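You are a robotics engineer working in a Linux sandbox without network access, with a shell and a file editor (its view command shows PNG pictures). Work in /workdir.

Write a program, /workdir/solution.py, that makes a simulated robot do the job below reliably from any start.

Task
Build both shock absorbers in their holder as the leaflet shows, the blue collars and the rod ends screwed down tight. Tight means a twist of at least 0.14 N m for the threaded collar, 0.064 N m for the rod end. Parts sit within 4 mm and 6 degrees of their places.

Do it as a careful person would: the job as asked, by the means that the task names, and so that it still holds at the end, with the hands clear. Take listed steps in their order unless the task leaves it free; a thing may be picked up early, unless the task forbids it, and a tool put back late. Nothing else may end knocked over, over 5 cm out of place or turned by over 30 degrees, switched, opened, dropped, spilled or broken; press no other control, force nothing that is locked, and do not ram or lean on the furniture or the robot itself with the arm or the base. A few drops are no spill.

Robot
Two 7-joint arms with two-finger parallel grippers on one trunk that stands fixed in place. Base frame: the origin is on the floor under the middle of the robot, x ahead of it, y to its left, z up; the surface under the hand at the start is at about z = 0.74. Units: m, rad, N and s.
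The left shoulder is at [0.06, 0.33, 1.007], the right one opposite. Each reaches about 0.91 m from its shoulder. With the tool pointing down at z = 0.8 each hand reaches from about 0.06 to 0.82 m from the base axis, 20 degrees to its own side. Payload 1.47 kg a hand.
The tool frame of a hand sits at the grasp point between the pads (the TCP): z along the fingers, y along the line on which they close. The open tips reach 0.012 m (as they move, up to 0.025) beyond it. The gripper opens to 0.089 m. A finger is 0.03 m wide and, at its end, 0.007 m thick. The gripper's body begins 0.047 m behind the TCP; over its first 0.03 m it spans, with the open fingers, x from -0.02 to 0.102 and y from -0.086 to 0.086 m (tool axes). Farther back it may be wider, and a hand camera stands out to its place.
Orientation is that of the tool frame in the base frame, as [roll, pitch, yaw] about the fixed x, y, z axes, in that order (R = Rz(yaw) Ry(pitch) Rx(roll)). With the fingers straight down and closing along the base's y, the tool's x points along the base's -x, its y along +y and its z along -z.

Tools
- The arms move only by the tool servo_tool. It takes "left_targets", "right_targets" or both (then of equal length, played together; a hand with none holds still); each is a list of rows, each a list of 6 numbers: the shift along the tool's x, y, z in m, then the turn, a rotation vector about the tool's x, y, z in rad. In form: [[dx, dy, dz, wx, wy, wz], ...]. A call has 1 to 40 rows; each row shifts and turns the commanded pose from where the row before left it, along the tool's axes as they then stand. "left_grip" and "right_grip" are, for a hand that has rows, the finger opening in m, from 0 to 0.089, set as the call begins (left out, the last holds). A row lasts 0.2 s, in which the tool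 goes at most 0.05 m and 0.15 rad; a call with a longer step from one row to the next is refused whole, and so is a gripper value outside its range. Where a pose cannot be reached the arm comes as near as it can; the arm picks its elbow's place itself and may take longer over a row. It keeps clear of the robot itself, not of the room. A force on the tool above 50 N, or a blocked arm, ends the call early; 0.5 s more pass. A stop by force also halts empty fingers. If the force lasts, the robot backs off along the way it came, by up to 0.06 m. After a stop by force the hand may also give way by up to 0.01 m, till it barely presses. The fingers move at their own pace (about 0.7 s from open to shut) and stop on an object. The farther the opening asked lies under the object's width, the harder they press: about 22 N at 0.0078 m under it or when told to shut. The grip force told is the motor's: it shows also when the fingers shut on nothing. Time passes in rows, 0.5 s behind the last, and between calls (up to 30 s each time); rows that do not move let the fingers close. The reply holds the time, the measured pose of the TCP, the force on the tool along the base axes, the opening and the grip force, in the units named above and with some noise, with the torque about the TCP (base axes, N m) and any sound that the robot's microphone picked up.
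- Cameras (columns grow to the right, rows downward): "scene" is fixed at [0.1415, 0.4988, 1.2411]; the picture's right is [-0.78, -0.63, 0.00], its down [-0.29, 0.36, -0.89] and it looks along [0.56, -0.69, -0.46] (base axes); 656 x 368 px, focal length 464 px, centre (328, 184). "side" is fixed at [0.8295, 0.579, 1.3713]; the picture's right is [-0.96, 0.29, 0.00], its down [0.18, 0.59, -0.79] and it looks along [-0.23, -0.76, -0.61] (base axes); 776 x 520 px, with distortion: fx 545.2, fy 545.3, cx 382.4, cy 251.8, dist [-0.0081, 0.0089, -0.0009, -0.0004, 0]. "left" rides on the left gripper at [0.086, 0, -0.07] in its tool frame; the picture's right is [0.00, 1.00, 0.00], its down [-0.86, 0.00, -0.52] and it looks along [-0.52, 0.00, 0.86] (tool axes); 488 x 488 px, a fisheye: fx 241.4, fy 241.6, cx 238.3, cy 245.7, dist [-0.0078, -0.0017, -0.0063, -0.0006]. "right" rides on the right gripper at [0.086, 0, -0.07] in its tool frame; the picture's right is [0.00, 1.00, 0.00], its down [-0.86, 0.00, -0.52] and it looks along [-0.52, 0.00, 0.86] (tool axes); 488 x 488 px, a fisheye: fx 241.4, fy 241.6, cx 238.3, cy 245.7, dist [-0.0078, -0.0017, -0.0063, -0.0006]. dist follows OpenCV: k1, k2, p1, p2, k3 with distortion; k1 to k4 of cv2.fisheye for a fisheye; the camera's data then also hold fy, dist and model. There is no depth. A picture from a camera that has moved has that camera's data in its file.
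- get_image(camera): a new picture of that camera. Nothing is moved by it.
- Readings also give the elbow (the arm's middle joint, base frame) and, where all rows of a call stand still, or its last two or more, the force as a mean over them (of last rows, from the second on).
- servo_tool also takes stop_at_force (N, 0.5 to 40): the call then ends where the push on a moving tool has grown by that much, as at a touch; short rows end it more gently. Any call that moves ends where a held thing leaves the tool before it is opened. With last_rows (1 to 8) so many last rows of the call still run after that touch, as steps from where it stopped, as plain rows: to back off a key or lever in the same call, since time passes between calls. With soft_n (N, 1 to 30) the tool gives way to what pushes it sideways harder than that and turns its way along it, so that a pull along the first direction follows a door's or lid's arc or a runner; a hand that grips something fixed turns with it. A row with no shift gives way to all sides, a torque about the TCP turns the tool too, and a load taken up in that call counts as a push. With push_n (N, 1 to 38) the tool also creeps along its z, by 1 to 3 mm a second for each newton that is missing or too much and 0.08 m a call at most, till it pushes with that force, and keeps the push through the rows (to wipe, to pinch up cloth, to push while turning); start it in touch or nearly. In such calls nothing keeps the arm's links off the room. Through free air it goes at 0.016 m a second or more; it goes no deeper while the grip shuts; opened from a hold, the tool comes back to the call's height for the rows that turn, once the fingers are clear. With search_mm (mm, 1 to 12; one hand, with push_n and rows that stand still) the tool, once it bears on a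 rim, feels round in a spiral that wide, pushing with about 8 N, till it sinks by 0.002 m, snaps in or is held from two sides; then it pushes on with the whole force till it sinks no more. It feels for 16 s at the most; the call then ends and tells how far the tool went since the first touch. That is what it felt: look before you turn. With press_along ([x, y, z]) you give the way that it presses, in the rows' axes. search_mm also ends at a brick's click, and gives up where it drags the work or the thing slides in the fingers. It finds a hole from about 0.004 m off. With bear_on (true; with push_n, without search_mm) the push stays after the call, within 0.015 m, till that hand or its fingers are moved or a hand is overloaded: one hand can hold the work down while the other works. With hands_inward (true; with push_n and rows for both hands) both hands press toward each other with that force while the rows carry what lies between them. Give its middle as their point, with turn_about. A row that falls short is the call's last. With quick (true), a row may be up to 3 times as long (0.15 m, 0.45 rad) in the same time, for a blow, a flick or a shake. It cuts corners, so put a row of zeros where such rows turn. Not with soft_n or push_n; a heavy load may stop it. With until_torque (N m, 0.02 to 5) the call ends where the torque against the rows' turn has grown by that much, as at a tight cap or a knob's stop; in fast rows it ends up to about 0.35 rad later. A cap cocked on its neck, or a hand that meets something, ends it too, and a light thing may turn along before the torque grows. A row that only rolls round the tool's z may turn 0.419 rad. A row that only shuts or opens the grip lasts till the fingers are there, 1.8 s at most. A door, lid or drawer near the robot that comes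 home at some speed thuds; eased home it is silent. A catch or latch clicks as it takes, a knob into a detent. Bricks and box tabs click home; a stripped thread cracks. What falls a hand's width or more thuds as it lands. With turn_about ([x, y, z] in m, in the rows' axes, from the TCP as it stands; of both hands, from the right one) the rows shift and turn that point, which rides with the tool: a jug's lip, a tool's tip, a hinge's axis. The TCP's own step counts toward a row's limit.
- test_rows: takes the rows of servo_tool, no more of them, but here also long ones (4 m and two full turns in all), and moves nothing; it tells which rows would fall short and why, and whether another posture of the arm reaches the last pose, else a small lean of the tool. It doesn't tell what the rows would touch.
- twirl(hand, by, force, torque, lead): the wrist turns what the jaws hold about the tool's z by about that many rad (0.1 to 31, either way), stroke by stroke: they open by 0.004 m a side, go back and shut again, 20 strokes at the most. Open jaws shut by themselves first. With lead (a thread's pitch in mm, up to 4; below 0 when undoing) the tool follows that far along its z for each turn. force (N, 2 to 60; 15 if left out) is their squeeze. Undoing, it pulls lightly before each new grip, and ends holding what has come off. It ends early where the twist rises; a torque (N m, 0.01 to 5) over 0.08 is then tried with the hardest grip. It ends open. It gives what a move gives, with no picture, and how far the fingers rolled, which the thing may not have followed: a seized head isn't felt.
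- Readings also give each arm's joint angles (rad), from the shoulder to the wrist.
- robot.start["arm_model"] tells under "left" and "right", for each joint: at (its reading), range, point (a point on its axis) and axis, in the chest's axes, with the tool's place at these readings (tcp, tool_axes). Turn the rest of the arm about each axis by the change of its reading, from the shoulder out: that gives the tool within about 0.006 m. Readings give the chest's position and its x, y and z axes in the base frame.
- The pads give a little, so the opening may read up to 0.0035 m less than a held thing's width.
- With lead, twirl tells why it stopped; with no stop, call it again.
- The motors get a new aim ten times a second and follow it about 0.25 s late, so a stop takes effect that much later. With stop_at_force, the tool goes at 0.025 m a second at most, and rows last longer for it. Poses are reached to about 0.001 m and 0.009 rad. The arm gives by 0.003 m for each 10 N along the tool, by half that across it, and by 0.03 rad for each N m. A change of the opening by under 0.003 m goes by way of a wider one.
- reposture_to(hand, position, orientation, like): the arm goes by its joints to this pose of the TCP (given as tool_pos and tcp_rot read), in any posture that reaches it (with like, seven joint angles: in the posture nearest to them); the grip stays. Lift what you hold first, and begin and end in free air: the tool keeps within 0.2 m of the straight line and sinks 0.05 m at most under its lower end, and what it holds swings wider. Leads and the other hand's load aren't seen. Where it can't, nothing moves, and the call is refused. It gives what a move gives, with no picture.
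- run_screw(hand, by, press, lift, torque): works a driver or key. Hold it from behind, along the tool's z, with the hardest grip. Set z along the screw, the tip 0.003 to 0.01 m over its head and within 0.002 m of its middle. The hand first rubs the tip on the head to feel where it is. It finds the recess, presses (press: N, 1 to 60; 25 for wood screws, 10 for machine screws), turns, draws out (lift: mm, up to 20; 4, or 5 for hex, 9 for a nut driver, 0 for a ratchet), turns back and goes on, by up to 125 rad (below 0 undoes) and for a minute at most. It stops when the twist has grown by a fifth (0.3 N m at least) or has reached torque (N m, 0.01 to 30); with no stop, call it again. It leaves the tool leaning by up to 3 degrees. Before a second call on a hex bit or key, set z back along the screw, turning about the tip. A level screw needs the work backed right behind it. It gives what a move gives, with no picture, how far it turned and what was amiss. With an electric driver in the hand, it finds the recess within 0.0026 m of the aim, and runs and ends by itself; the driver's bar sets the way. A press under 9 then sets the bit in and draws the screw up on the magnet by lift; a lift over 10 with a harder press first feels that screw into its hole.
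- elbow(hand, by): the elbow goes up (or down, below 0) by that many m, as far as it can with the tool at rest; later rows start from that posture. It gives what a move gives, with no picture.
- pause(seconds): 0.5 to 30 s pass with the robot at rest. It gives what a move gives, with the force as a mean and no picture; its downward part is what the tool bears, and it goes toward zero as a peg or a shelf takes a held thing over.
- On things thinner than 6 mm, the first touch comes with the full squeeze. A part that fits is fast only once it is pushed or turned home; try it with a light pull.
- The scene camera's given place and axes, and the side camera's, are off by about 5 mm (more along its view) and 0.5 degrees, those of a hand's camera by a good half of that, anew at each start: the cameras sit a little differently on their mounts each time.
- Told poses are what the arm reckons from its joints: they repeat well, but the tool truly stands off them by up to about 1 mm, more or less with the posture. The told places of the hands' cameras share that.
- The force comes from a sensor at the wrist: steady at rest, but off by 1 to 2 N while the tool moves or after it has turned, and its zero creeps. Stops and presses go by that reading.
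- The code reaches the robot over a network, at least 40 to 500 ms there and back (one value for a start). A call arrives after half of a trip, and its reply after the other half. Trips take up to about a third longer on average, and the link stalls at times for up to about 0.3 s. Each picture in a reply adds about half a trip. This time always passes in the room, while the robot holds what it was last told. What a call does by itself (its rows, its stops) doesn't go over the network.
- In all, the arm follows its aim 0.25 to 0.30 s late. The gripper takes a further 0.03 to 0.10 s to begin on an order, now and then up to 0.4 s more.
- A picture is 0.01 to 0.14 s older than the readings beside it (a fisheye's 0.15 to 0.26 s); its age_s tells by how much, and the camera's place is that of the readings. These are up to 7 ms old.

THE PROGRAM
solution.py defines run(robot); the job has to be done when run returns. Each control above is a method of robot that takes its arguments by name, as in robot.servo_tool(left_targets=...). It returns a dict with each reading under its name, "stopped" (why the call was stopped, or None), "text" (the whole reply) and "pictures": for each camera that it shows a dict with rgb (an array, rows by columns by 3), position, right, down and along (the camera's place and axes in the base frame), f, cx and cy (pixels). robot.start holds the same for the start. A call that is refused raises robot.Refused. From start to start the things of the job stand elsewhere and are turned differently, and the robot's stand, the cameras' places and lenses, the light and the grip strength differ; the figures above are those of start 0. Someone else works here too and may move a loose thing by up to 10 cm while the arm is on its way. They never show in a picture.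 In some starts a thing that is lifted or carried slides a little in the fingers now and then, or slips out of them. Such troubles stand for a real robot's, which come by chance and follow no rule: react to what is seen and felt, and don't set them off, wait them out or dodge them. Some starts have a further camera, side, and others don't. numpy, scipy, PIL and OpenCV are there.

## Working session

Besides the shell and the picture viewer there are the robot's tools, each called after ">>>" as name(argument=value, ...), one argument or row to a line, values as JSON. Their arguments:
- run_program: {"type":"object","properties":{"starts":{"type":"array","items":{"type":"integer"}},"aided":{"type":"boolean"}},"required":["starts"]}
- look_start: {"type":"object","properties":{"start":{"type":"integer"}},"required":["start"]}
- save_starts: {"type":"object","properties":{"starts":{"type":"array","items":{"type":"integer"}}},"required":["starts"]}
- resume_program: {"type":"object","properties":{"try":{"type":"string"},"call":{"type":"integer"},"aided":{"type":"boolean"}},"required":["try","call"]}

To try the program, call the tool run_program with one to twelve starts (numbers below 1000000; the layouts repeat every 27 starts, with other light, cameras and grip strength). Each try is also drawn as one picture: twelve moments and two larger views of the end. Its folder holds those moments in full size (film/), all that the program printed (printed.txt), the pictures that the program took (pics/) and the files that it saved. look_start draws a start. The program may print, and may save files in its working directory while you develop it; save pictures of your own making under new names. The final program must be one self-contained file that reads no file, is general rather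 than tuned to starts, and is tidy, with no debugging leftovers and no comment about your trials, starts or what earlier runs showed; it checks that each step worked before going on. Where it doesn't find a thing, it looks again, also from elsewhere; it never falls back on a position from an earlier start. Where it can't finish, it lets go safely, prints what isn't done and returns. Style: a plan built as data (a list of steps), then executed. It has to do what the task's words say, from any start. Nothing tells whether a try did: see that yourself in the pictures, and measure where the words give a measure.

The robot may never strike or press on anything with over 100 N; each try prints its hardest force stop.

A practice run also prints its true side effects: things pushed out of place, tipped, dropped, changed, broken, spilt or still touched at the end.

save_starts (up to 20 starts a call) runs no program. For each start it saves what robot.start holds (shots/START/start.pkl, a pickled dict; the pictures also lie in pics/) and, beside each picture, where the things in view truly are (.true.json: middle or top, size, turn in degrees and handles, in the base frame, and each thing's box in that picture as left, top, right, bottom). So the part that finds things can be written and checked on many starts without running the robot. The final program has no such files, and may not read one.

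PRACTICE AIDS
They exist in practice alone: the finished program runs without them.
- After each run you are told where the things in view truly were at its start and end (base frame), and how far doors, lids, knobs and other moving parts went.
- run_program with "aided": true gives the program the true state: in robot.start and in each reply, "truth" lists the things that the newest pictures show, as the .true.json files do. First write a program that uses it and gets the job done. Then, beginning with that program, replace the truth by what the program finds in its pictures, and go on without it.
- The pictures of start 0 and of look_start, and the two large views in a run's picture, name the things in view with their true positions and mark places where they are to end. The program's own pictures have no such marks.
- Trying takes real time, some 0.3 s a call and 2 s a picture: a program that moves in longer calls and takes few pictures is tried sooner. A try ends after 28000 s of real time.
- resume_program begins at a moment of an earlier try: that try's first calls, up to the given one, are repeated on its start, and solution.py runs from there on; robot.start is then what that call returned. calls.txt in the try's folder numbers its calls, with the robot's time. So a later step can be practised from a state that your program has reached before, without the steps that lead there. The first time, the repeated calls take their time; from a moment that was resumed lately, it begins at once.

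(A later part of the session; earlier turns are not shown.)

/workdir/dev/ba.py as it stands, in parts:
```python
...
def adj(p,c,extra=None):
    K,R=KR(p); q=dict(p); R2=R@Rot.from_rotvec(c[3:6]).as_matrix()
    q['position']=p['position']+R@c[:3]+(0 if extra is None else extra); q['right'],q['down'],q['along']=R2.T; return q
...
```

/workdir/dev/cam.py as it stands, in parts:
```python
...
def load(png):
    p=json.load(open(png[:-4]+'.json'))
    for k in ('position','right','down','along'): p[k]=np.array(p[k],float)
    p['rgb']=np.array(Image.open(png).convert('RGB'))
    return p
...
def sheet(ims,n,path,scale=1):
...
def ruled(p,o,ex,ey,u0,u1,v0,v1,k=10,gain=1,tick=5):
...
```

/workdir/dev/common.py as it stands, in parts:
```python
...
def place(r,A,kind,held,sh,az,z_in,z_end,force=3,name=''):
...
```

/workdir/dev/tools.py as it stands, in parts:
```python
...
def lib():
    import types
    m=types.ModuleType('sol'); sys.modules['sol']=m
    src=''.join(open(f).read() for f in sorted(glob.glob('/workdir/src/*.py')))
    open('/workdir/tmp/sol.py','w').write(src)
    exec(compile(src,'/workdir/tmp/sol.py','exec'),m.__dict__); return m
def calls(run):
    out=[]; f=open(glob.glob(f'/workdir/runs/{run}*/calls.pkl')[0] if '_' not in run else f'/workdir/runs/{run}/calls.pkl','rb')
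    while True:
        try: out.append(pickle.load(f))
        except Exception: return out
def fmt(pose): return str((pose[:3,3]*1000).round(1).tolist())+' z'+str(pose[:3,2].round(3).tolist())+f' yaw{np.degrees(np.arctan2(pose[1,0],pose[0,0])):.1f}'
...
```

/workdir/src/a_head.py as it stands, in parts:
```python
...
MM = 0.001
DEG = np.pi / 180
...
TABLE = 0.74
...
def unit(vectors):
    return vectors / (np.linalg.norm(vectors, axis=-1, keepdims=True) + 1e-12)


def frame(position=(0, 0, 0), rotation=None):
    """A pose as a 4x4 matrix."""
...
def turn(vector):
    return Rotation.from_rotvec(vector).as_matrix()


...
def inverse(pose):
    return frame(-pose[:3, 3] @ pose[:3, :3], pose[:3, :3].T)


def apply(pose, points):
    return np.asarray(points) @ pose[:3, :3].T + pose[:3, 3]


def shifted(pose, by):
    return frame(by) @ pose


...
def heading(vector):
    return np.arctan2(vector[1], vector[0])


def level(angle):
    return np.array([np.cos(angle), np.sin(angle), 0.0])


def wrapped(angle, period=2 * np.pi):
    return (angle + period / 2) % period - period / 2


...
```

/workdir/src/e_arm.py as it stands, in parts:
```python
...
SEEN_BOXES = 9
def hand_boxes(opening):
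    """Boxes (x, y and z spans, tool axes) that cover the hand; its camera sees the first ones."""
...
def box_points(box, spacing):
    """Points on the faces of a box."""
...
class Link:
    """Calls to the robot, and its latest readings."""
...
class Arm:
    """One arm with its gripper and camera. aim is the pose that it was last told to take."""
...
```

```bash
cd /workdir && sed -i 's/(360,360)/(260,260)/' show && W=500 ./show - 6 70 | grep -v "0.717, 0.226\|get_image\|0.768, -0.136"
```

```text
1 t391.4 pause r seconds=0.5 p[673.9,-156.2,949.4] az30.1 l39.8 F[-0.1,0.0,-0.2] T[0.02,-0.02,-0.01] w44.3/0.1
2 t394.7 servo r n=12 grip=0.03 p[533.4,-267.5,810.9] az53.0 l0.1 F[0.0,-0.2,-0.4] T[0.02,-0.01,-0.02] w29.5/0.1
# TRUE rod end [0.532, -0.267, 0.756] 53.0 0 [0.74, 0.773]
4 t398.1 servo r n=10 stop_at_force=3 p[532.4,-267.5,770.6] az52.9 l0.1 F[0.1,0.0,0.2] T[0.02,0.02,0.0] w29.5/0.1
6 t400.2 servo r n=1 grip=0.0 p[532.5,-267.4,770.7] az52.9 l0.2 F[0.1,0.1,0.1] T[-0.02,0.03,0.01] w13.0/21.6
8 t404.0 servo r n=12 p[668.7,-167.8,925.1] az52.9 l0.2 F[-0.2,-0.1,-0.1] T[0.02,-0.04,0.0] w12.2/21.6
# TRUE rod end [0.668, -0.168, 0.913] 53.0 0 [0.897, 0.93]
10 t405.8 servo r n=1 p[680.4,-152.0,914.8] az52.9 l0.2 F[0.0,0.1,0.1] T[0.0,0.01,-0.01] w12.2/21.9
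# TRUE rod end [0.68, -0.152, 0.903] 53.0 0 [0.886, 0.919]
12 t409.6 servo r n=15 stop_at_force=3 p[680.2,-152.0,906.6] az52.9 l0.2 F[-0.1,-0.2,0.4] T[0.02,0.01,0.01] w12.2/22.4 STOP row 12: the force on the tool changed by as much as was asked
# [680.2, -152.0, 875.9] z[0.0, -0.0, 1.0] yaw53.0
13 t411.6 servo r n=10 stop_at_force=5 p[680.7,-151.8,906.7] az52.9 l0.2 F[0.2,0.1,-0.2] T[0.03,-0.09,0.01] w12.2/22.1 STOP row 6: the force on the tool changed by as much as was asked
# [680.7, -151.8, 876.0] z[-0.001, 0.001, 1.0] yaw53.0
# TRUE rod end [0.681, -0.152, 0.894] 53.0 0 [0.878, 0.911]
15 t430.8 twirl r by=6.28 lead=1.0 torque=0.1 p[680.6,-152.3,905.9] az-126.5 l0.1 F[-0.2,1.2,1.1] T[-0.17,-0.03,0.01] w20.2/0.0 fingers rolled=6.283 strokes=3
# strokes: 3
# TRUE spring cup [0.68, -0.152, 0.865] 122.0 0 [0.858, 0.871]
# TRUE rod end [0.68, -0.152, 0.893] 54.0 0 [0.877, 0.91]
17 t456.6 twirl r by=6.28 lead=1.0 torque=0.1 p[680.5,-152.2,904.6] az-126.4 l0.4 F[-0.1,1.3,1.1] T[-0.19,-0.01,0.02] w20.2/0.0 fingers rolled=6.283 strokes=3
# strokes: 3
# TRUE spring cup [0.68, -0.152, 0.865] 122.0 0 [0.858, 0.871]
# TRUE rod end [0.68, -0.152, 0.892] 54.0 0 [0.876, 0.909]
19 t484.0 twirl r by=6.28 lead=1.0 torque=0.1 p[679.1,-151.6,903.7] az-126.1 l0.7 F[-0.4,1.3,1.1] T[-0.19,-0.04,0.02] w20.2/0.0 fingers rolled=6.283 strokes=3
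# strokes: 3
# TRUE spring cup [0.68, -0.152, 0.865] 122.0 0 [0.858, 0.871]
# TRUE rod end [0.68, -0.152, 0.891] 55.0 0 [0.875, 0.908]
21 t510.4 twirl r by=6.28 lead=1.0 torque=0.1 p[678.6,-152.3,903.6] az-125.8 l1.4 F[-0.2,1.4,1.0] T[-0.2,-0.02,0.01] w20.2/0.1 fingers rolled=6.283 strokes=3
# strokes: 3
# TRUE spring cup [0.68, -0.152, 0.865] 122.0 0 [0.858, 0.871]
# TRUE rod end [0.68, -0.152, 0.89] 56.0 0 [0.874, 0.907]
23 t536.8 twirl r by=6.28 lead=1.0 torque=0.1 p[677.8,-151.8,902.6] az-125.7 l1.4 F[-0.5,1.4,1.1] T[-0.2,-0.07,0.0] w20.2/0.1 fingers rolled=6.283 strokes=3
# strokes: 3
# TRUE spring cup [0.68, -0.152, 0.865] 122.0 0 [0.858, 0.871]
# TRUE rod end [0.68, -0.152, 0.889] 56.0 0 [0.873, 0.906]
25 t583.0 twirl r by=6.28 lead=1.0 torque=0.1 p[676.8,-150.9,902.5] az52.5 l1.1 F[-0.2,0.5,-0.3] T[-0.08,-0.03,0.01] w20.2/0.1 stopped=the twist at the wrist rose to the torque asked for fingers rolled=5.411 strokes=4
# stopped: the twist at the wrist rose to the torque asked for
# TRUE spring cup [0.68, -0.152, 0.865] 125.0 0 [0.858, 0.871]
# TRUE rod end [0.68, -0.152, 0.888] 56.0 0 [0.872, 0.905]
```

View /workdir/tmp/a.png

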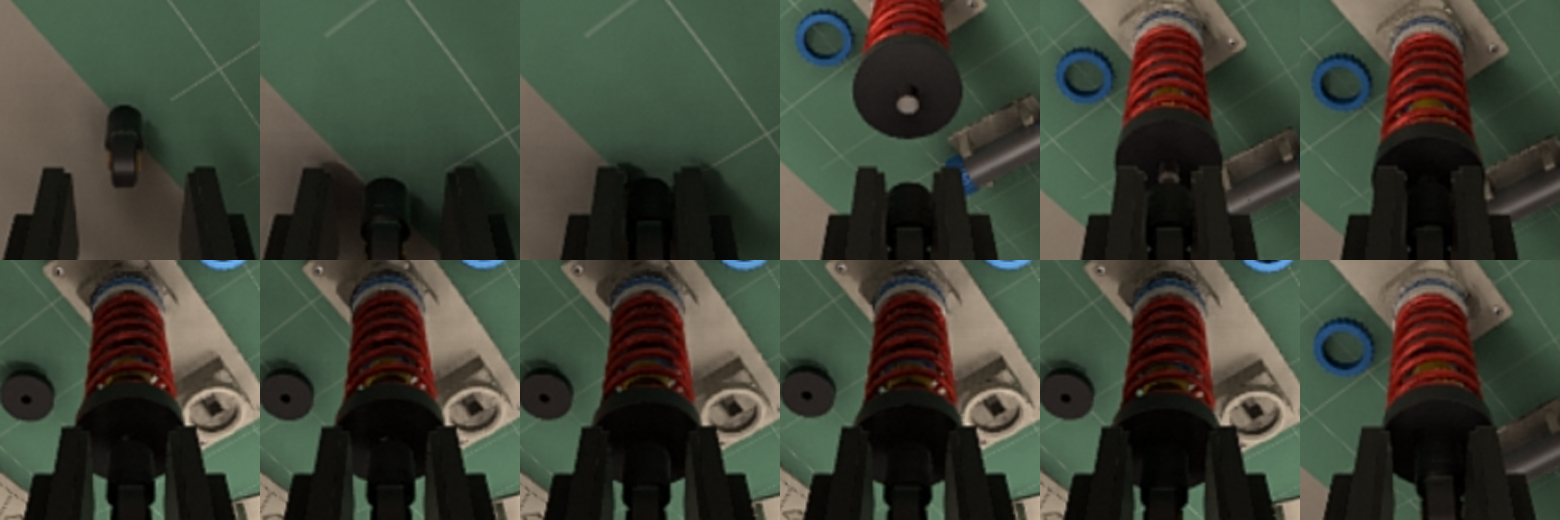

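```bash
cd /workdir
cat > tmp/t.py <<'EOF'
from tools import *
ims=[]
for s in range(40):
    d=pickle.load(open(f'shots/{s}/start.pkl','rb'))
    if s%5==0: print(s,d['left_tool_pos'],d['right_tool_pos'],d['left_tcp_rot'],d['chest position'],d['pictures']['right']['f'],d['pictures']['right']['rgb'].shape, d['arm_model']['right']['point'][0])
    ims.append(cv2.resize(d['pictures']['scene']['rgb'][60:,60:560],(200,123),interpolation=cv2.INTER_AREA))
sheet(ims,8,'tmp/a.png')
EOF
./py tmp/t.py
```

```text
0 [0.4625, 0.0119, 1.0885] [0.4735, -0.3516, 1.0513] [-3.142, 0.0, 3.141] [0.0001, 0.0001, 1.007] 241.4 (488, 488, 3) [0.06, -0.33, 0.0]
5 [0.4424, 0.1356, 0.9951] [0.4705, -0.3608, 1.0426] [3.141, 0.002, -3.142] [-0.0, -0.0001, 1.007] 241.4 (488, 488, 3) [0.06, -0.33, 0.0]
10 [0.3906, 0.0265, 1.0768] [0.3733, -0.2738, 1.0718] [-3.141, 0.0, 3.142] [0.0001, -0.0, 1.0071] 241.4 (488, 488, 3) [0.06, -0.33, 0.0]
15 [0.3908, 0.5554, 1.0662] [0.428, -0.3191, 1.0656] [-3.141, 0.0, 3.141] [0.0, 0.0002, 1.0069] 241.4 (488, 488, 3) [0.06, -0.33, 0.0]
20 [0.4284, 0.176, 1.0281] [0.3383, -0.1966, 1.021] [-3.14, 0.0, 3.14] [-0.0001, 0.0001, 1.0069] 241.4 (488, 488, 3) [0.06, -0.33, 0.0]
25 [0.3895, 0.0325, 1.0934] [0.3862, -0.2545, 1.0844] [3.141, -0.002, -3.141] [-0.0001, -0.0, 1.0069] 241.4 (488, 488, 3) [0.06, -0.33, 0.0]
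30 [0.3827, 0.0816, 1.083] [0.4549, -0.247, 1.0218] [-3.141, 0.0, -3.141] [-0.0, -0.0002, 1.0068] 241.4 (488, 488, 3) [0.06, -0.33, 0.0]
35 [0.4583, 0.0638, 1.0017] [0.3978, -0.3614, 1.0936] [-3.141, 0.0, 3.141] [-0.0002, 0.0001, 1.0071] 241.4 (488, 488, 3) [0.06, -0.33, 0.0]
```

View /workdir/tmp/a.png

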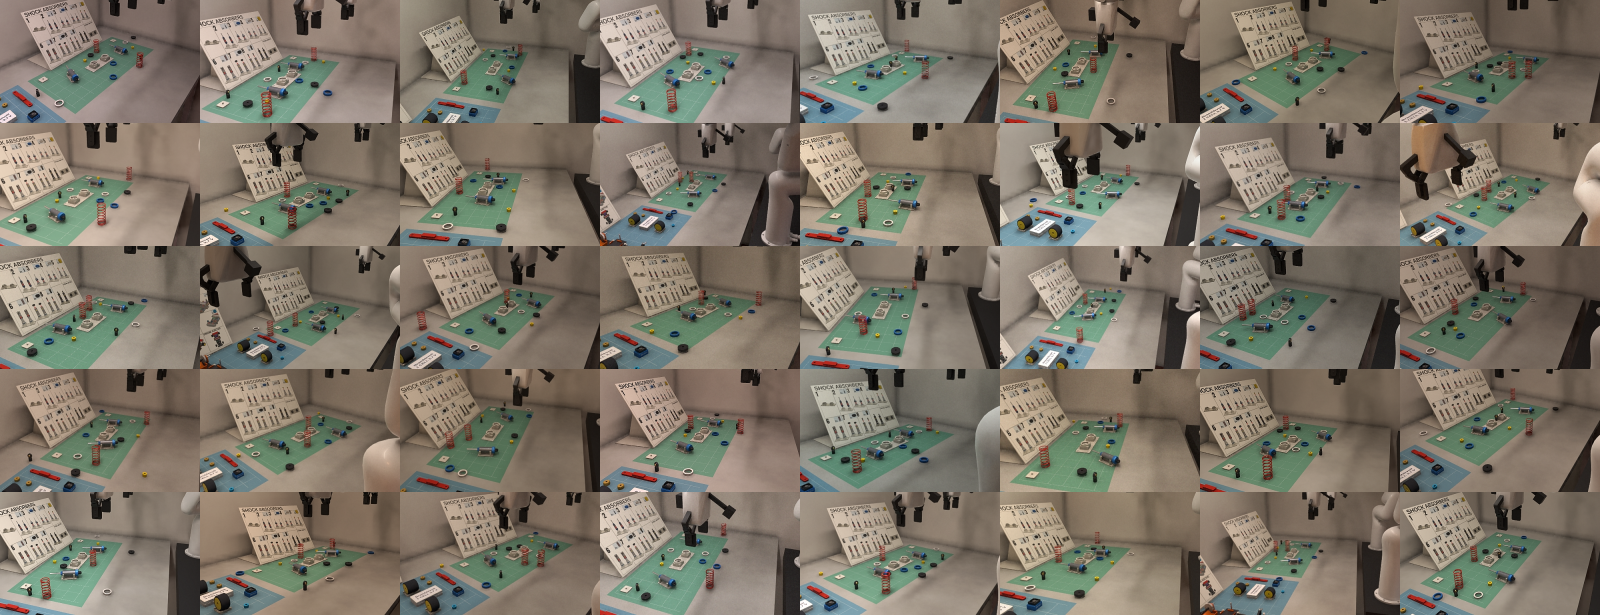

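```bash
cd /workdir && grep -h -i -B1 "blocked" runs/00[4567]*/printed.txt runs/007*/calls.log | cut -c1-420 | head; cat > tmp/t.py <<'EOF'
from tools import *
from cam import *
from ba import adj
cal=np.load('tmp/cal0r.npy')
C=calls('011'); P=[adj(r['pictures']['right'],cal) for n,k,r in C if n=='get_image' and 'right' in r['pictures']]
C=calls('009'); Q=[adj(r['pictures']['right'],cal) for n,k,r in C if n=='get_image' and 'right' in r['pictures']]
o=np.array([0.6806,-0.110,0])
ims=[ruled(Q[0],o+[0,0,0.744],[0,-1,0],[-1,0,0],-90,90,-40,40,k=7),ruled(Q[0],o+[0,0,0.770],[0,-1,0],[-1,0,0],-90,90,-30,30,k=7)]
sheet(ims,1,'tmp/a.png')
EOF
./py tmp/t.py
```

```text
(no output)
```

View /workdir/tmp/a.png

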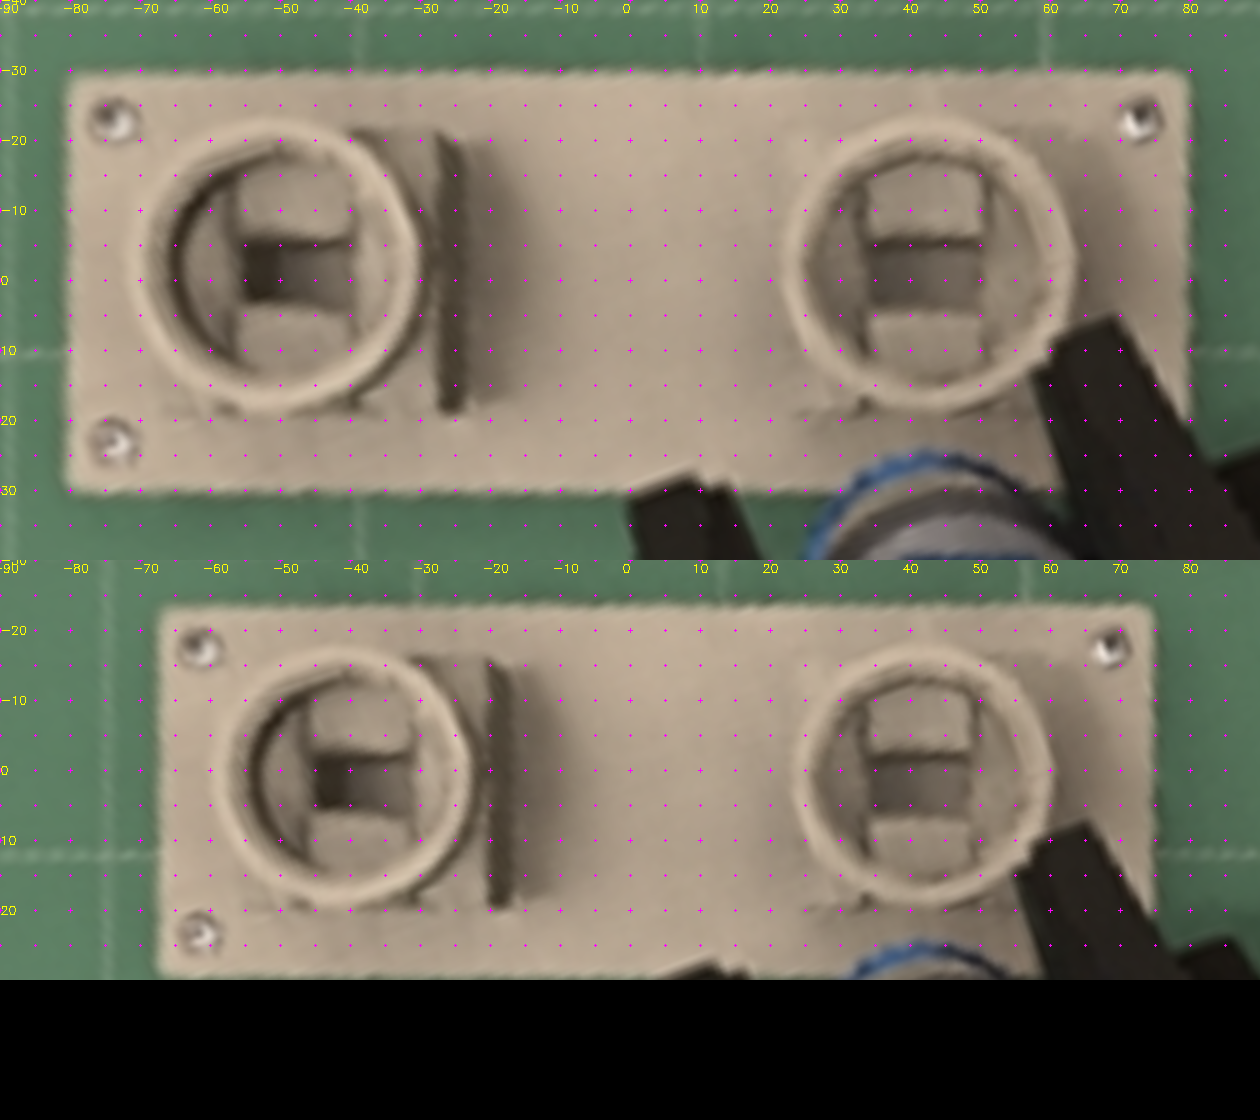

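```bash
cd /workdir && grep -a -i "blocked" runs/00[4567]*/printed.txt | cut -c1-400 | head -3
python3 - <<'EOF'
s=open('/workdir/src/a_head.py').read()
s=s.replace("""    return np.array([np.cos(angle), np.sin(angle), 0.0])""","""    return np.stack([np.cos(angle), np.sin(angle), 0.0 * angle], -1)""")
open('/workdir/src/a_head.py','w').write(s)
EOF
cat > src/b_parts.py <<'EOF'
# ---------------------------------------------------------------- the parts

@dataclass(frozen=True, eq=False)
class Drum:
    """A cylinder or prism of a part, in mm, and the tone in which it stands out in a picture."""
    tone: str
    radius: float
    foot: float
    top: float
    bore: float = 0.0
    flats: int = 0
    place: np.ndarray = field(default_factory=frame)


@dataclass(frozen=True, eq=False)
class Kind:
    """A sort of part, with its origin in the middle of its foot and z along its axis.

    width is what the fingers span and grip_at the height of their tips over the foot.
    entry and seat are the foot's heights over the table where it meets the shock and where it rests.
    """
    name: str
    drums: tuple
    width: float
    height: float
    grip_at: float
    entry: float
    seat: float


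def kind_in_mm(name, drums, **sizes):
    return Kind(name, tuple(drums), **{key: size * MM for key, size in sizes.items()})


CAP = Drum("blue", 13.7, 13, 25)
TUBE = Drum("", 12, 25, 80)
NUT = Drum("blue", 7, 81, 88.5, flats=6)
ROD = Drum("", 2.9, 88.5, 133)
ROD_TIP = Drum("bright", 2.4, 133, 134)
BODY_EYE = Drum("", 7, -4, 4, place=frame(7 * MM * Z, turn(90 * DEG * Y)))
BALL_EYE = Drum("dark", 9, -4, 4, place=frame(24 * MM * Z, turn(90 * DEG * X)))

BODY = kind_in_mm("shock body", [BODY_EYE, CAP, TUBE, NUT, ROD],
                  width=24, height=134, grip_at=55, entry=20, seat=5)
COLLAR = kind_in_mm("threaded collar", [Drum("blue", 16.7, 0, 9, bore=12.2)],
                    width=34, height=9, grip_at=1, entry=86, seat=35.5)
SPACER = kind_in_mm("preload spacer", [Drum("metal", 16.5, 0, 8, bore=12.3)],
                    width=33, height=8, grip_at=1, entry=86, seat=40.3)
BUMP = kind_in_mm("bump stop", [Drum("yellow", 7.6, 0, 12)],
                  width=15.3, height=12, grip_at=1.5, entry=139, seat=93)
SPRING = kind_in_mm("coil spring", [Drum("red", 15.3, 0, 75, bore=12.6)],
                    width=31, height=75, grip_at=48, entry=86, seat=48.3)
CUP = kind_in_mm("spring cup", [Drum("", 12, 0, 5), Drum("dark", 16.5, 5, 13)],
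                 width=33, height=13, grip_at=5.5, entry=139, seat=118.3)
ROD_END = kind_in_mm("rod end", [Drum("dark", 6.3, 0, 16), BALL_EYE],
                     width=12.6, height=33, grip_at=6, entry=139, seat=138)

PLATE = np.array([60, 160, 4]) * MM
SOCKET = Drum("", 18, 0, 28)
SOCKET_OFFSET = 42 * MM


EOF
cat > src/c_vision.py <<'EOF'
# ---------------------------------------------------------------- pictures

TONES = {"blue": (-1, 0, 1), "yellow": (0.5, 0.5, -1), "red": (1, -1, 0), "dark": (-0.2, -0.6, -0.2),
         "bright": (0.4, 0.3, 0.3), "metal": (0.8, 0, 0.2), "plate": (1, -0.8, 0)}
MAT_COLOUR = np.array([75, 125, 105])


class View:
    """A fisheye picture with the place of its camera, corrected by how it sits on its mount."""

    def __init__(self, picture, lens, mount, balance, opening):
        self.raw = np.asarray(picture["rgb"], np.float32)
        self.focal = np.array([picture["f"], picture.get("fy", picture["f"])])
        self.centre = np.array([picture["cx"], picture["cy"]])
        self.dist = np.asarray(picture["dist"], float)
        self.told = camera_pose(picture)
        self.tool = self.told @ inverse(lens)
        self.remount(mount)
        self.rebalance(balance)
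        self.clear = self.unhidden(opening)

    def remount(self, mount):
        self.pose = self.told @ frame(mount[:3], turn(mount[3:]))
        self.eye = self.pose[:3, 3]

    def rebalance(self, balance):
        self.rgb = self.raw * np.float32(balance)

    def project(self, points):
        local = (points - self.eye) @ self.pose[:3, :3]
        off_axis = np.hypot(local[..., 0], local[..., 1]) + 1e-12
        angle = np.arctan2(off_axis, local[..., 2])
        bent = angle * np.polyval([*self.dist[::-1], 1], np.minimum(angle, 1.3) ** 2)
        return local[..., :2] * (bent / off_axis)[..., None] * self.focal + self.centre

    def unhidden(self, opening):
        """1 where the picture shows the room, 0 on the hand itself and outside the lens."""
        mask = np.zeros(self.raw.shape[:2], np.uint8)
        cv2.circle(mask, np.int32(self.centre), int(1.04 * self.focal[0]), 1, -1)
        for box in hand_boxes(opening)[:SEEN_BOXES]:
            pixels = self.project(apply(self.tool, box_points(box, 0.01)))
            cv2.fillConvexPoly(mask, cv2.convexHull(np.int32(pixels.round())), 0)
        return np.float32(cv2.erode(mask, np.ones((5, 5), np.uint8), borderValue=0))

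    def sees(self, points):
        return sample(self.clear, self.project(points)) > 0.99


def camera_pose(picture):
    axes = np.stack([picture[key] for key in ("right", "down", "along")], 1)
    return frame(picture["position"], Rotation.from_matrix(axes).as_matrix())


def sample(image, pixels):
    return ndimage.map_coordinates(image, [pixels[..., 1], pixels[..., 0]], order=1)


def peaks(response, offsets, reach):
    """Offset and strength of the best peak in each row, with a liking for near ones."""
    inner = response[:, 1:-1]
    crest = (inner > response[:, :-2]) & (inner >= response[:, 2:]) & (np.abs(offsets[1:-1]) <= reach)
    best = np.argmax(inner * crest * np.exp(-0.5 * (offsets[1:-1] / reach) ** 2), 1)
    rows = np.arange(len(best))
    before, at, after = (response[rows, best + k] for k in range(3))
    fine = np.clip((before - after) / (before - 2 * at + after - 1e-9), -1, 1) * 0.125
    return offsets[best + 1] + fine, at * crest[rows, best]


# ---------------------------------------------------------------- outlines

def drum_outline(drum, eye):
    """Points, tangents and outward directions of a drum's silhouette as seen from the eye."""
    eye = apply(inverse(drum.place), eye) / MM
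    angles = (np.arange(48) + 0.5) * 7.5 * DEG
    facing = angles - wrapped(angles, 2 * np.pi / drum.flats) if drum.flats else angles
    normals, rim = level(facing), level(angles) / np.cos(angles - facing)[:, None]
    pieces = [np.zeros((3, 0, 3))]
    for radius, side in ((drum.radius, 1), (drum.bore, -1))[:2 if drum.bore else 1]:
        wall_seen = side * (normals @ eye - radius) > 0
        for height, end in ((drum.top, 1), (drum.foot, -1)):
            face_seen = end * (eye[2] - height) > 0
            edge = np.full(48, face_seen) if drum.tone in ("bright", "metal") else wall_seen != face_seen
            outward = side * normals if face_seen else 0.2 * side * normals + end * Z
            pieces.append(np.array([rim * radius + height * Z, np.cross(Z, normals), outward])[:, edge])
        if side > 0 and np.hypot(*eye[:2]) > 0.25 * abs(eye[2]) and drum.tone in ("blue", "yellow", "dark"):
            heights = np.arange(drum.foot + 1, drum.top, 1.2)[:, None] * Z
            for sign in (1, -1):
                out = level(heading(eye) + sign * np.arccos(min(1, radius / np.hypot(*eye[:2]))))
                pieces.append(np.array(np.broadcast_arrays(rim[np.argmax(rim @ out)] * radius + heights, Z, out)))
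    curve = np.concatenate(pieces, 1) @ drum.place[:3, :3].T
    curve[0] = curve[0] * MM + drum.place[:3, 3]
    return curve


def covers(drum, points, eye, margin, from_behind=False):
    """Which lines of sight pass through the drum, grown by a margin in mm, before they reach the points."""
    points, eye = (apply(inverse(drum.place), where) / MM for where in (points, eye))
    ray = unit(eye - points) + 1e-9
    ends = (np.array([[drum.foot - margin], [drum.top + margin]]) - points[:, 2]) / ray[:, 2]
    first, last = np.maximum(np.sort(ends, 0), -np.inf if from_behind else 1.0)
    nearest = np.clip(-(points * ray)[:, :2].sum(1) / (ray[:, :2] ** 2).sum(1), first, last)
    radii = np.linalg.norm(points[:, :2] + np.array([nearest, first, last])[..., None] * ray[:, :2], axis=2)
    return (last > first) & (radii[0] < drum.radius + margin) & (radii[1:].max(0) > drum.bore - margin)


def drums_outline(drums):
    """The outline of a set of drums: a function from the eye to pieces (tone, curve)."""
    def outline(eye):
        for drum in drums:
            if drum.tone:
                curve = drum_outline(drum, eye)
                for other in drums:
                    if other is not drum:
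                        curve = curve[:, ~covers(other, curve[0], eye, 0.5, other.tone == drum.tone == "dark")]
                yield drum.tone, curve
    return outline


def plate_outline(eye):
    for out, along in ((X, Y), (-X, Y), (Y, X), (-Y, X)):
        half_out, half_along = np.abs(out) @ PLATE / 2, along @ PLATE / 2
        height = PLATE[2] * (0.7 if eye @ out > half_out else 1)
        steps = np.arange(4 * MM - half_along, half_along - 3 * MM, 3 * MM)[:, None]
        yield "plate", np.broadcast_arrays(half_out * out + steps * along + height * Z, along, out)


# ---------------------------------------------------------------- fitting outlines to pictures

def find_edges(view, outline, pose, reach):
    """Model points in sight, their normals in the picture, the edges found there and their weights."""
    found = [np.zeros((0, 8))]
    offsets = np.arange(-reach - 2, reach + 2.01, 0.25)
    for tone, curve in outline(apply(inverse(pose), view.eye)):
        curve = np.asarray(curve) @ pose[:3, :3].T
        curve[0] += pose[:3, 3]
        points, tangents, outward = curve[:, view.sees(curve[0])]
        if len(points) < 3:
            continue
        pixels, ahead, outside = view.project(points + 0.1 * MM * np.array([0 * points, tangents, outward]))
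        normals = unit((ahead - pixels)[:, ::-1] * [1, -1])
        normals *= np.sign(((outside - pixels) * normals).sum(1, keepdims=True))
        rows = pixels[:, None] + offsets[:, None] * normals[:, None]
        colours = cv2.remap(view.rgb, np.float32(rows), None, cv2.INTER_LINEAR)
        fall = -4 * ndimage.gaussian_filter1d(colours @ TONES[tone], 3, axis=1, order=1, mode="nearest")
        offset, strength = peaks(fall * sample(view.clear, rows), offsets, reach)
        weight = np.clip(strength / max(np.percentile(strength, 60), 6.0), 0, 1) * (strength > 2.0)
        found.append(np.c_[points, normals, pixels + offset[:, None] * normals, weight])
    table = np.concatenate(found)
    return table[:, :3], table[:, 3:5], table[:, 5:7], table[:, 7]


def freedom(shifts=(), turns=(), about=(0, 0, 0)):
    """The ways in which a pose is in doubt, each scaled by how much; about is taken from its origin."""
    return np.array([[*v, 0, 0, 0] for v in shifts] + [[*np.cross(about, v), *v] for v in turns])


def varied(pose, twist):
    return frame(pose[:3, 3] + twist[:3], turn(twist[3:]) @ pose[:3, :3])


def fit(views, outline, guess, doubt, reaches=(6, 4, 2.5, 2, 1.5)):
    """The pose near the guess whose outline lies on the pictures' edges, and the share that does."""
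    amounts, pose, share = np.zeros(len(doubt)), guess, 0.0
    for reach in reaches:
        slopes, misses, weights = [], [], []
        for view in views:
            points, normals, edges, weight = find_edges(view, outline, pose, reach)
            pixels = view.project(points)
            moves = doubt[:, None, :3] + np.cross(doubt[:, None, 3:], points - pose[:3, 3])
            slopes.append(((view.project(points + 0.01 * moves) - pixels) * normals).sum(2).T / 0.01)
            misses.append(((edges - pixels) * normals).sum(1))
            weights.append(weight)
        slopes, misses, weights = (np.concatenate(parts) for parts in (slopes, misses, weights))
        if len(misses) < 12:
            return pose, 0.0
        step = np.zeros(len(doubt))
        for scale in np.linspace(reach, 0.3 * reach, 5):
            trust = weights / (1 + ((misses - slopes @ step) / scale) ** 2) ** 2
            step = np.linalg.solve((slopes.T * trust) @ slopes + 3 * np.eye(len(doubt)),
                                   (slopes.T * trust) @ misses - 3 * amounts)
        amounts = amounts + step
        pose = varied(guess, amounts @ doubt)
        share = np.mean((np.abs(misses - slopes @ step) < 1.0) & (weights > 0.25))
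    return pose, share


def calibrate(views_by_arm, holder):
    """Finds the holder, each camera's seat on its mount and its colour balance, all from the same views."""
    mount_doubt = np.array([3 * MM] * 3 + [0.3 * DEG] * 3)
    holder_doubt = freedom([0.02 * X, 0.02 * Y, 0.3 * MM * Z], [5 * DEG * Z])

    def assume(amounts):
        for (arm, views), mount in zip(views_by_arm.items(), amounts[4:].reshape(-1, 6)):
            arm.mount = mount * mount_doubt
            for view in views:
                view.remount(arm.mount)
        return varied(holder, amounts[:4] @ holder_doubt)

    def misses(amounts, pose, matches):
        change = assume(amounts) @ inverse(pose)
        return np.concatenate([np.tile(0.1 * amounts, 100)] + [
            ((view.project(apply(change, points)) - edges) * normals).sum(1) * weights
            for view, (points, normals, edges, weights) in matches])

    amounts = np.zeros(4 + 6 * len(views_by_arm))
    for reach in (10, 5, 2.5, 1.5):
        pose = assume(amounts)
        matches = [(view, find_edges(view, plate_outline, pose, reach))
                   for views in views_by_arm.values() for view in views]
        amounts = least_squares(misses, amounts, args=(pose, matches), loss="cauchy", f_scale=reach / 4).x
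    pose = assume(amounts)
    mat = apply(pose, box_points(((-0.12, 0.12), (-0.25, 0.25), (0, 0)), 0.01))
    for arm, views in views_by_arm.items():
        colours = [view.raw[tuple(np.int32(view.project(mat[view.sees(mat)])).T[::-1])] for view in views]
        arm.balance = MAT_COLOUR / np.median(np.concatenate(colours), 0)
        for view in views:
            view.rebalance(arm.balance)
    return pose


EOF
cat > src/d_find.py <<'EOF'
# ---------------------------------------------------------------- finding things on the table

CELL = 2 * MM
CORNER = np.array([0.2, -0.7, 0.0])
CELLS = CORNER + CELL * np.stack([*np.mgrid[:430, :620], np.zeros((430, 620))], -1)


def cell_of(points):
    index = np.rint((np.asarray(points) - CORNER)[..., :2] / CELL).astype(int)
    return tuple(np.moveaxis(np.clip(index, 0, np.array(CELLS.shape[:2]) - 1), -1, 0))


def disc(radius):
    size = 2 * int(round(radius / CELL)) + 1
    return cv2.getStructuringElement(cv2.MORPH_ELLIPSE, (size, size))


def top_view(views, height):
    """Colours of a level plane over the table, each the median of the three best views; 0 where unseen."""
    points = CELLS + (TABLE + height) * Z
    colours, sharpness = [], []
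    for view in views + views[:1] * (3 - len(views)):
        pixels = np.float32(view.project(points))
        seen = cv2.remap(view.clear, pixels, None, cv2.INTER_LINEAR) > 0.99
        colours.append(cv2.remap(cv2.GaussianBlur(view.rgb, (0, 0), 0.6), pixels, None, cv2.INTER_LINEAR))
        sharpness.append(seen * (view.eye[2] - TABLE) / np.linalg.norm(points - view.eye, axis=2) ** 2)
    order = np.argsort(-np.array(sharpness), 0)[:3]
    seen = np.take_along_axis(np.array(sharpness), order, 0)[..., None] > 0
    best = np.take_along_axis(np.array(colours), order[..., None], 0)
    return np.where(seen[2], np.median(best, 0), best[0] * seen[0])


def find_holder(views):
    """The pale plate on the green mat, or None."""
    red, green, _ = np.moveaxis(top_view(views, PLATE[2]), 2, 0)
    paleness = (red - green) / (red + green + 10)
    patch = CELLS[:71, :101] - CELLS[35, 50]
    matches = []
    for yaw in np.arange(-20, 21, 5) * DEG:
        plate = np.float32((np.abs(patch @ turn(yaw * Z)) < PLATE / 2).all(2))
        _, score, _, (column, row) = cv2.minMaxLoc(cv2.matchTemplate(paleness, plate, cv2.TM_CCOEFF_NORMED))
        matches.append((score, yaw, row, column))
    _, yaw, row, column = max(matches)
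    guess = frame(CELLS[row + 35, column + 50] + TABLE * Z, turn(yaw * Z))
    pose, share = fit(views[-1:], plate_outline, guess, freedom(5 * MM * np.eye(3), [3 * DEG * Z]))
    return shifted(pose, (TABLE - pose[2, 3]) * Z) if share > 0.6 else None


EOF
cat > tmp/t.py <<'EOF'
from tools import *
import time
S=lib()
C=calls('009'); st=C[0][2]
class R: start=st
arm=S.Arm(S.Link(R),'right')
for n,k,r in C:
    if n=='get_image' and 'right' in r['pictures']:
        v=S.View(r['pictures']['right'],arm.lens,np.zeros(6),np.ones(3),0.04); t=time.time(); h=S.find_holder([v]); print(fmt(h),time.time()-t)
        print([v.raw[tuple(np.int32(v.project(np.array(p)))[::-1])] for p in ([0.68,-0.11,0.744],[0.73,-0.03,0.74],[0.56,-0.45,0.74])])
L=pickle.load(open('runs/005_start0/log.pkl','rb'))
V=[S.View(l['pic'],arm.lens,np.zeros(6),np.ones(3),0.089) for l in L[:18]]
t=time.time(); print(fmt(S.calibrate({arm:V},h)),arm.mount*1000,arm.balance,time.time()-t,np.load('tmp/cal0r.npy')[:6]*1000)
EOF
./py tmp/t.py
```

```text
[679.2, -110.2, 740.0] z[0.0, 0.0, 1.0] yaw0.3 0.2118237018585205
[array([175., 158., 139.], dtype=float32), array([ 95., 129., 101.], dtype=float32), array([116., 102.,  88.], dtype=float32)]
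[679.7, -110.5, 740.0] z[0.0, 0.0, 1.0] yaw0.2 0.17496418952941895
[array([160., 145., 127.], dtype=float32), array([ 87., 119.,  93.], dtype=float32), array([6., 4., 2.], dtype=float32)]
[680.5, -109.7, 740.3] z[0.0, 0.0, 1.0] yaw0.0 [ 0.2300458  -1.69904714  3.6565454  -3.53017869 -1.34472006  2.9333273 ] [0.86206897 1.11607143 1.17977528] 0.39257121086120605 [ 0.05515044 -1.63258955  3.50417695 -4.04274904 -0.67259199  3.0131824 ]
```

```bash
cd /workdir; ls; ls src dev tmp runs
```

```text
dev
mk
pics
py
runs
shots
show
solution.py
src
start0
tmp
dev:
ba.py
cam.py
common.py
e1.py
e2.py
e3.py
e4.py
e5.py
e6.py
e7.py
hook.py
kin0.py
lib0.py
tools.py

runs:
003_start1
004_start0
005_start0
006_start0
006_start1
007_start0
008_start0
009_start0
010_start0
011_start0
012_start0
013_start0
014_start0
015_start0
016_start0
017_start0
018_start0
019_start0
020_start0
021_start0
022_start0
023_start0

src:
a_head.py
b_parts.py
c_vision.py
d_find.py
e_arm.py

tmp:
a.png
b.png
cal0r.npy
k.py
show.py
sol.py
stats_layout.py
t.py
```

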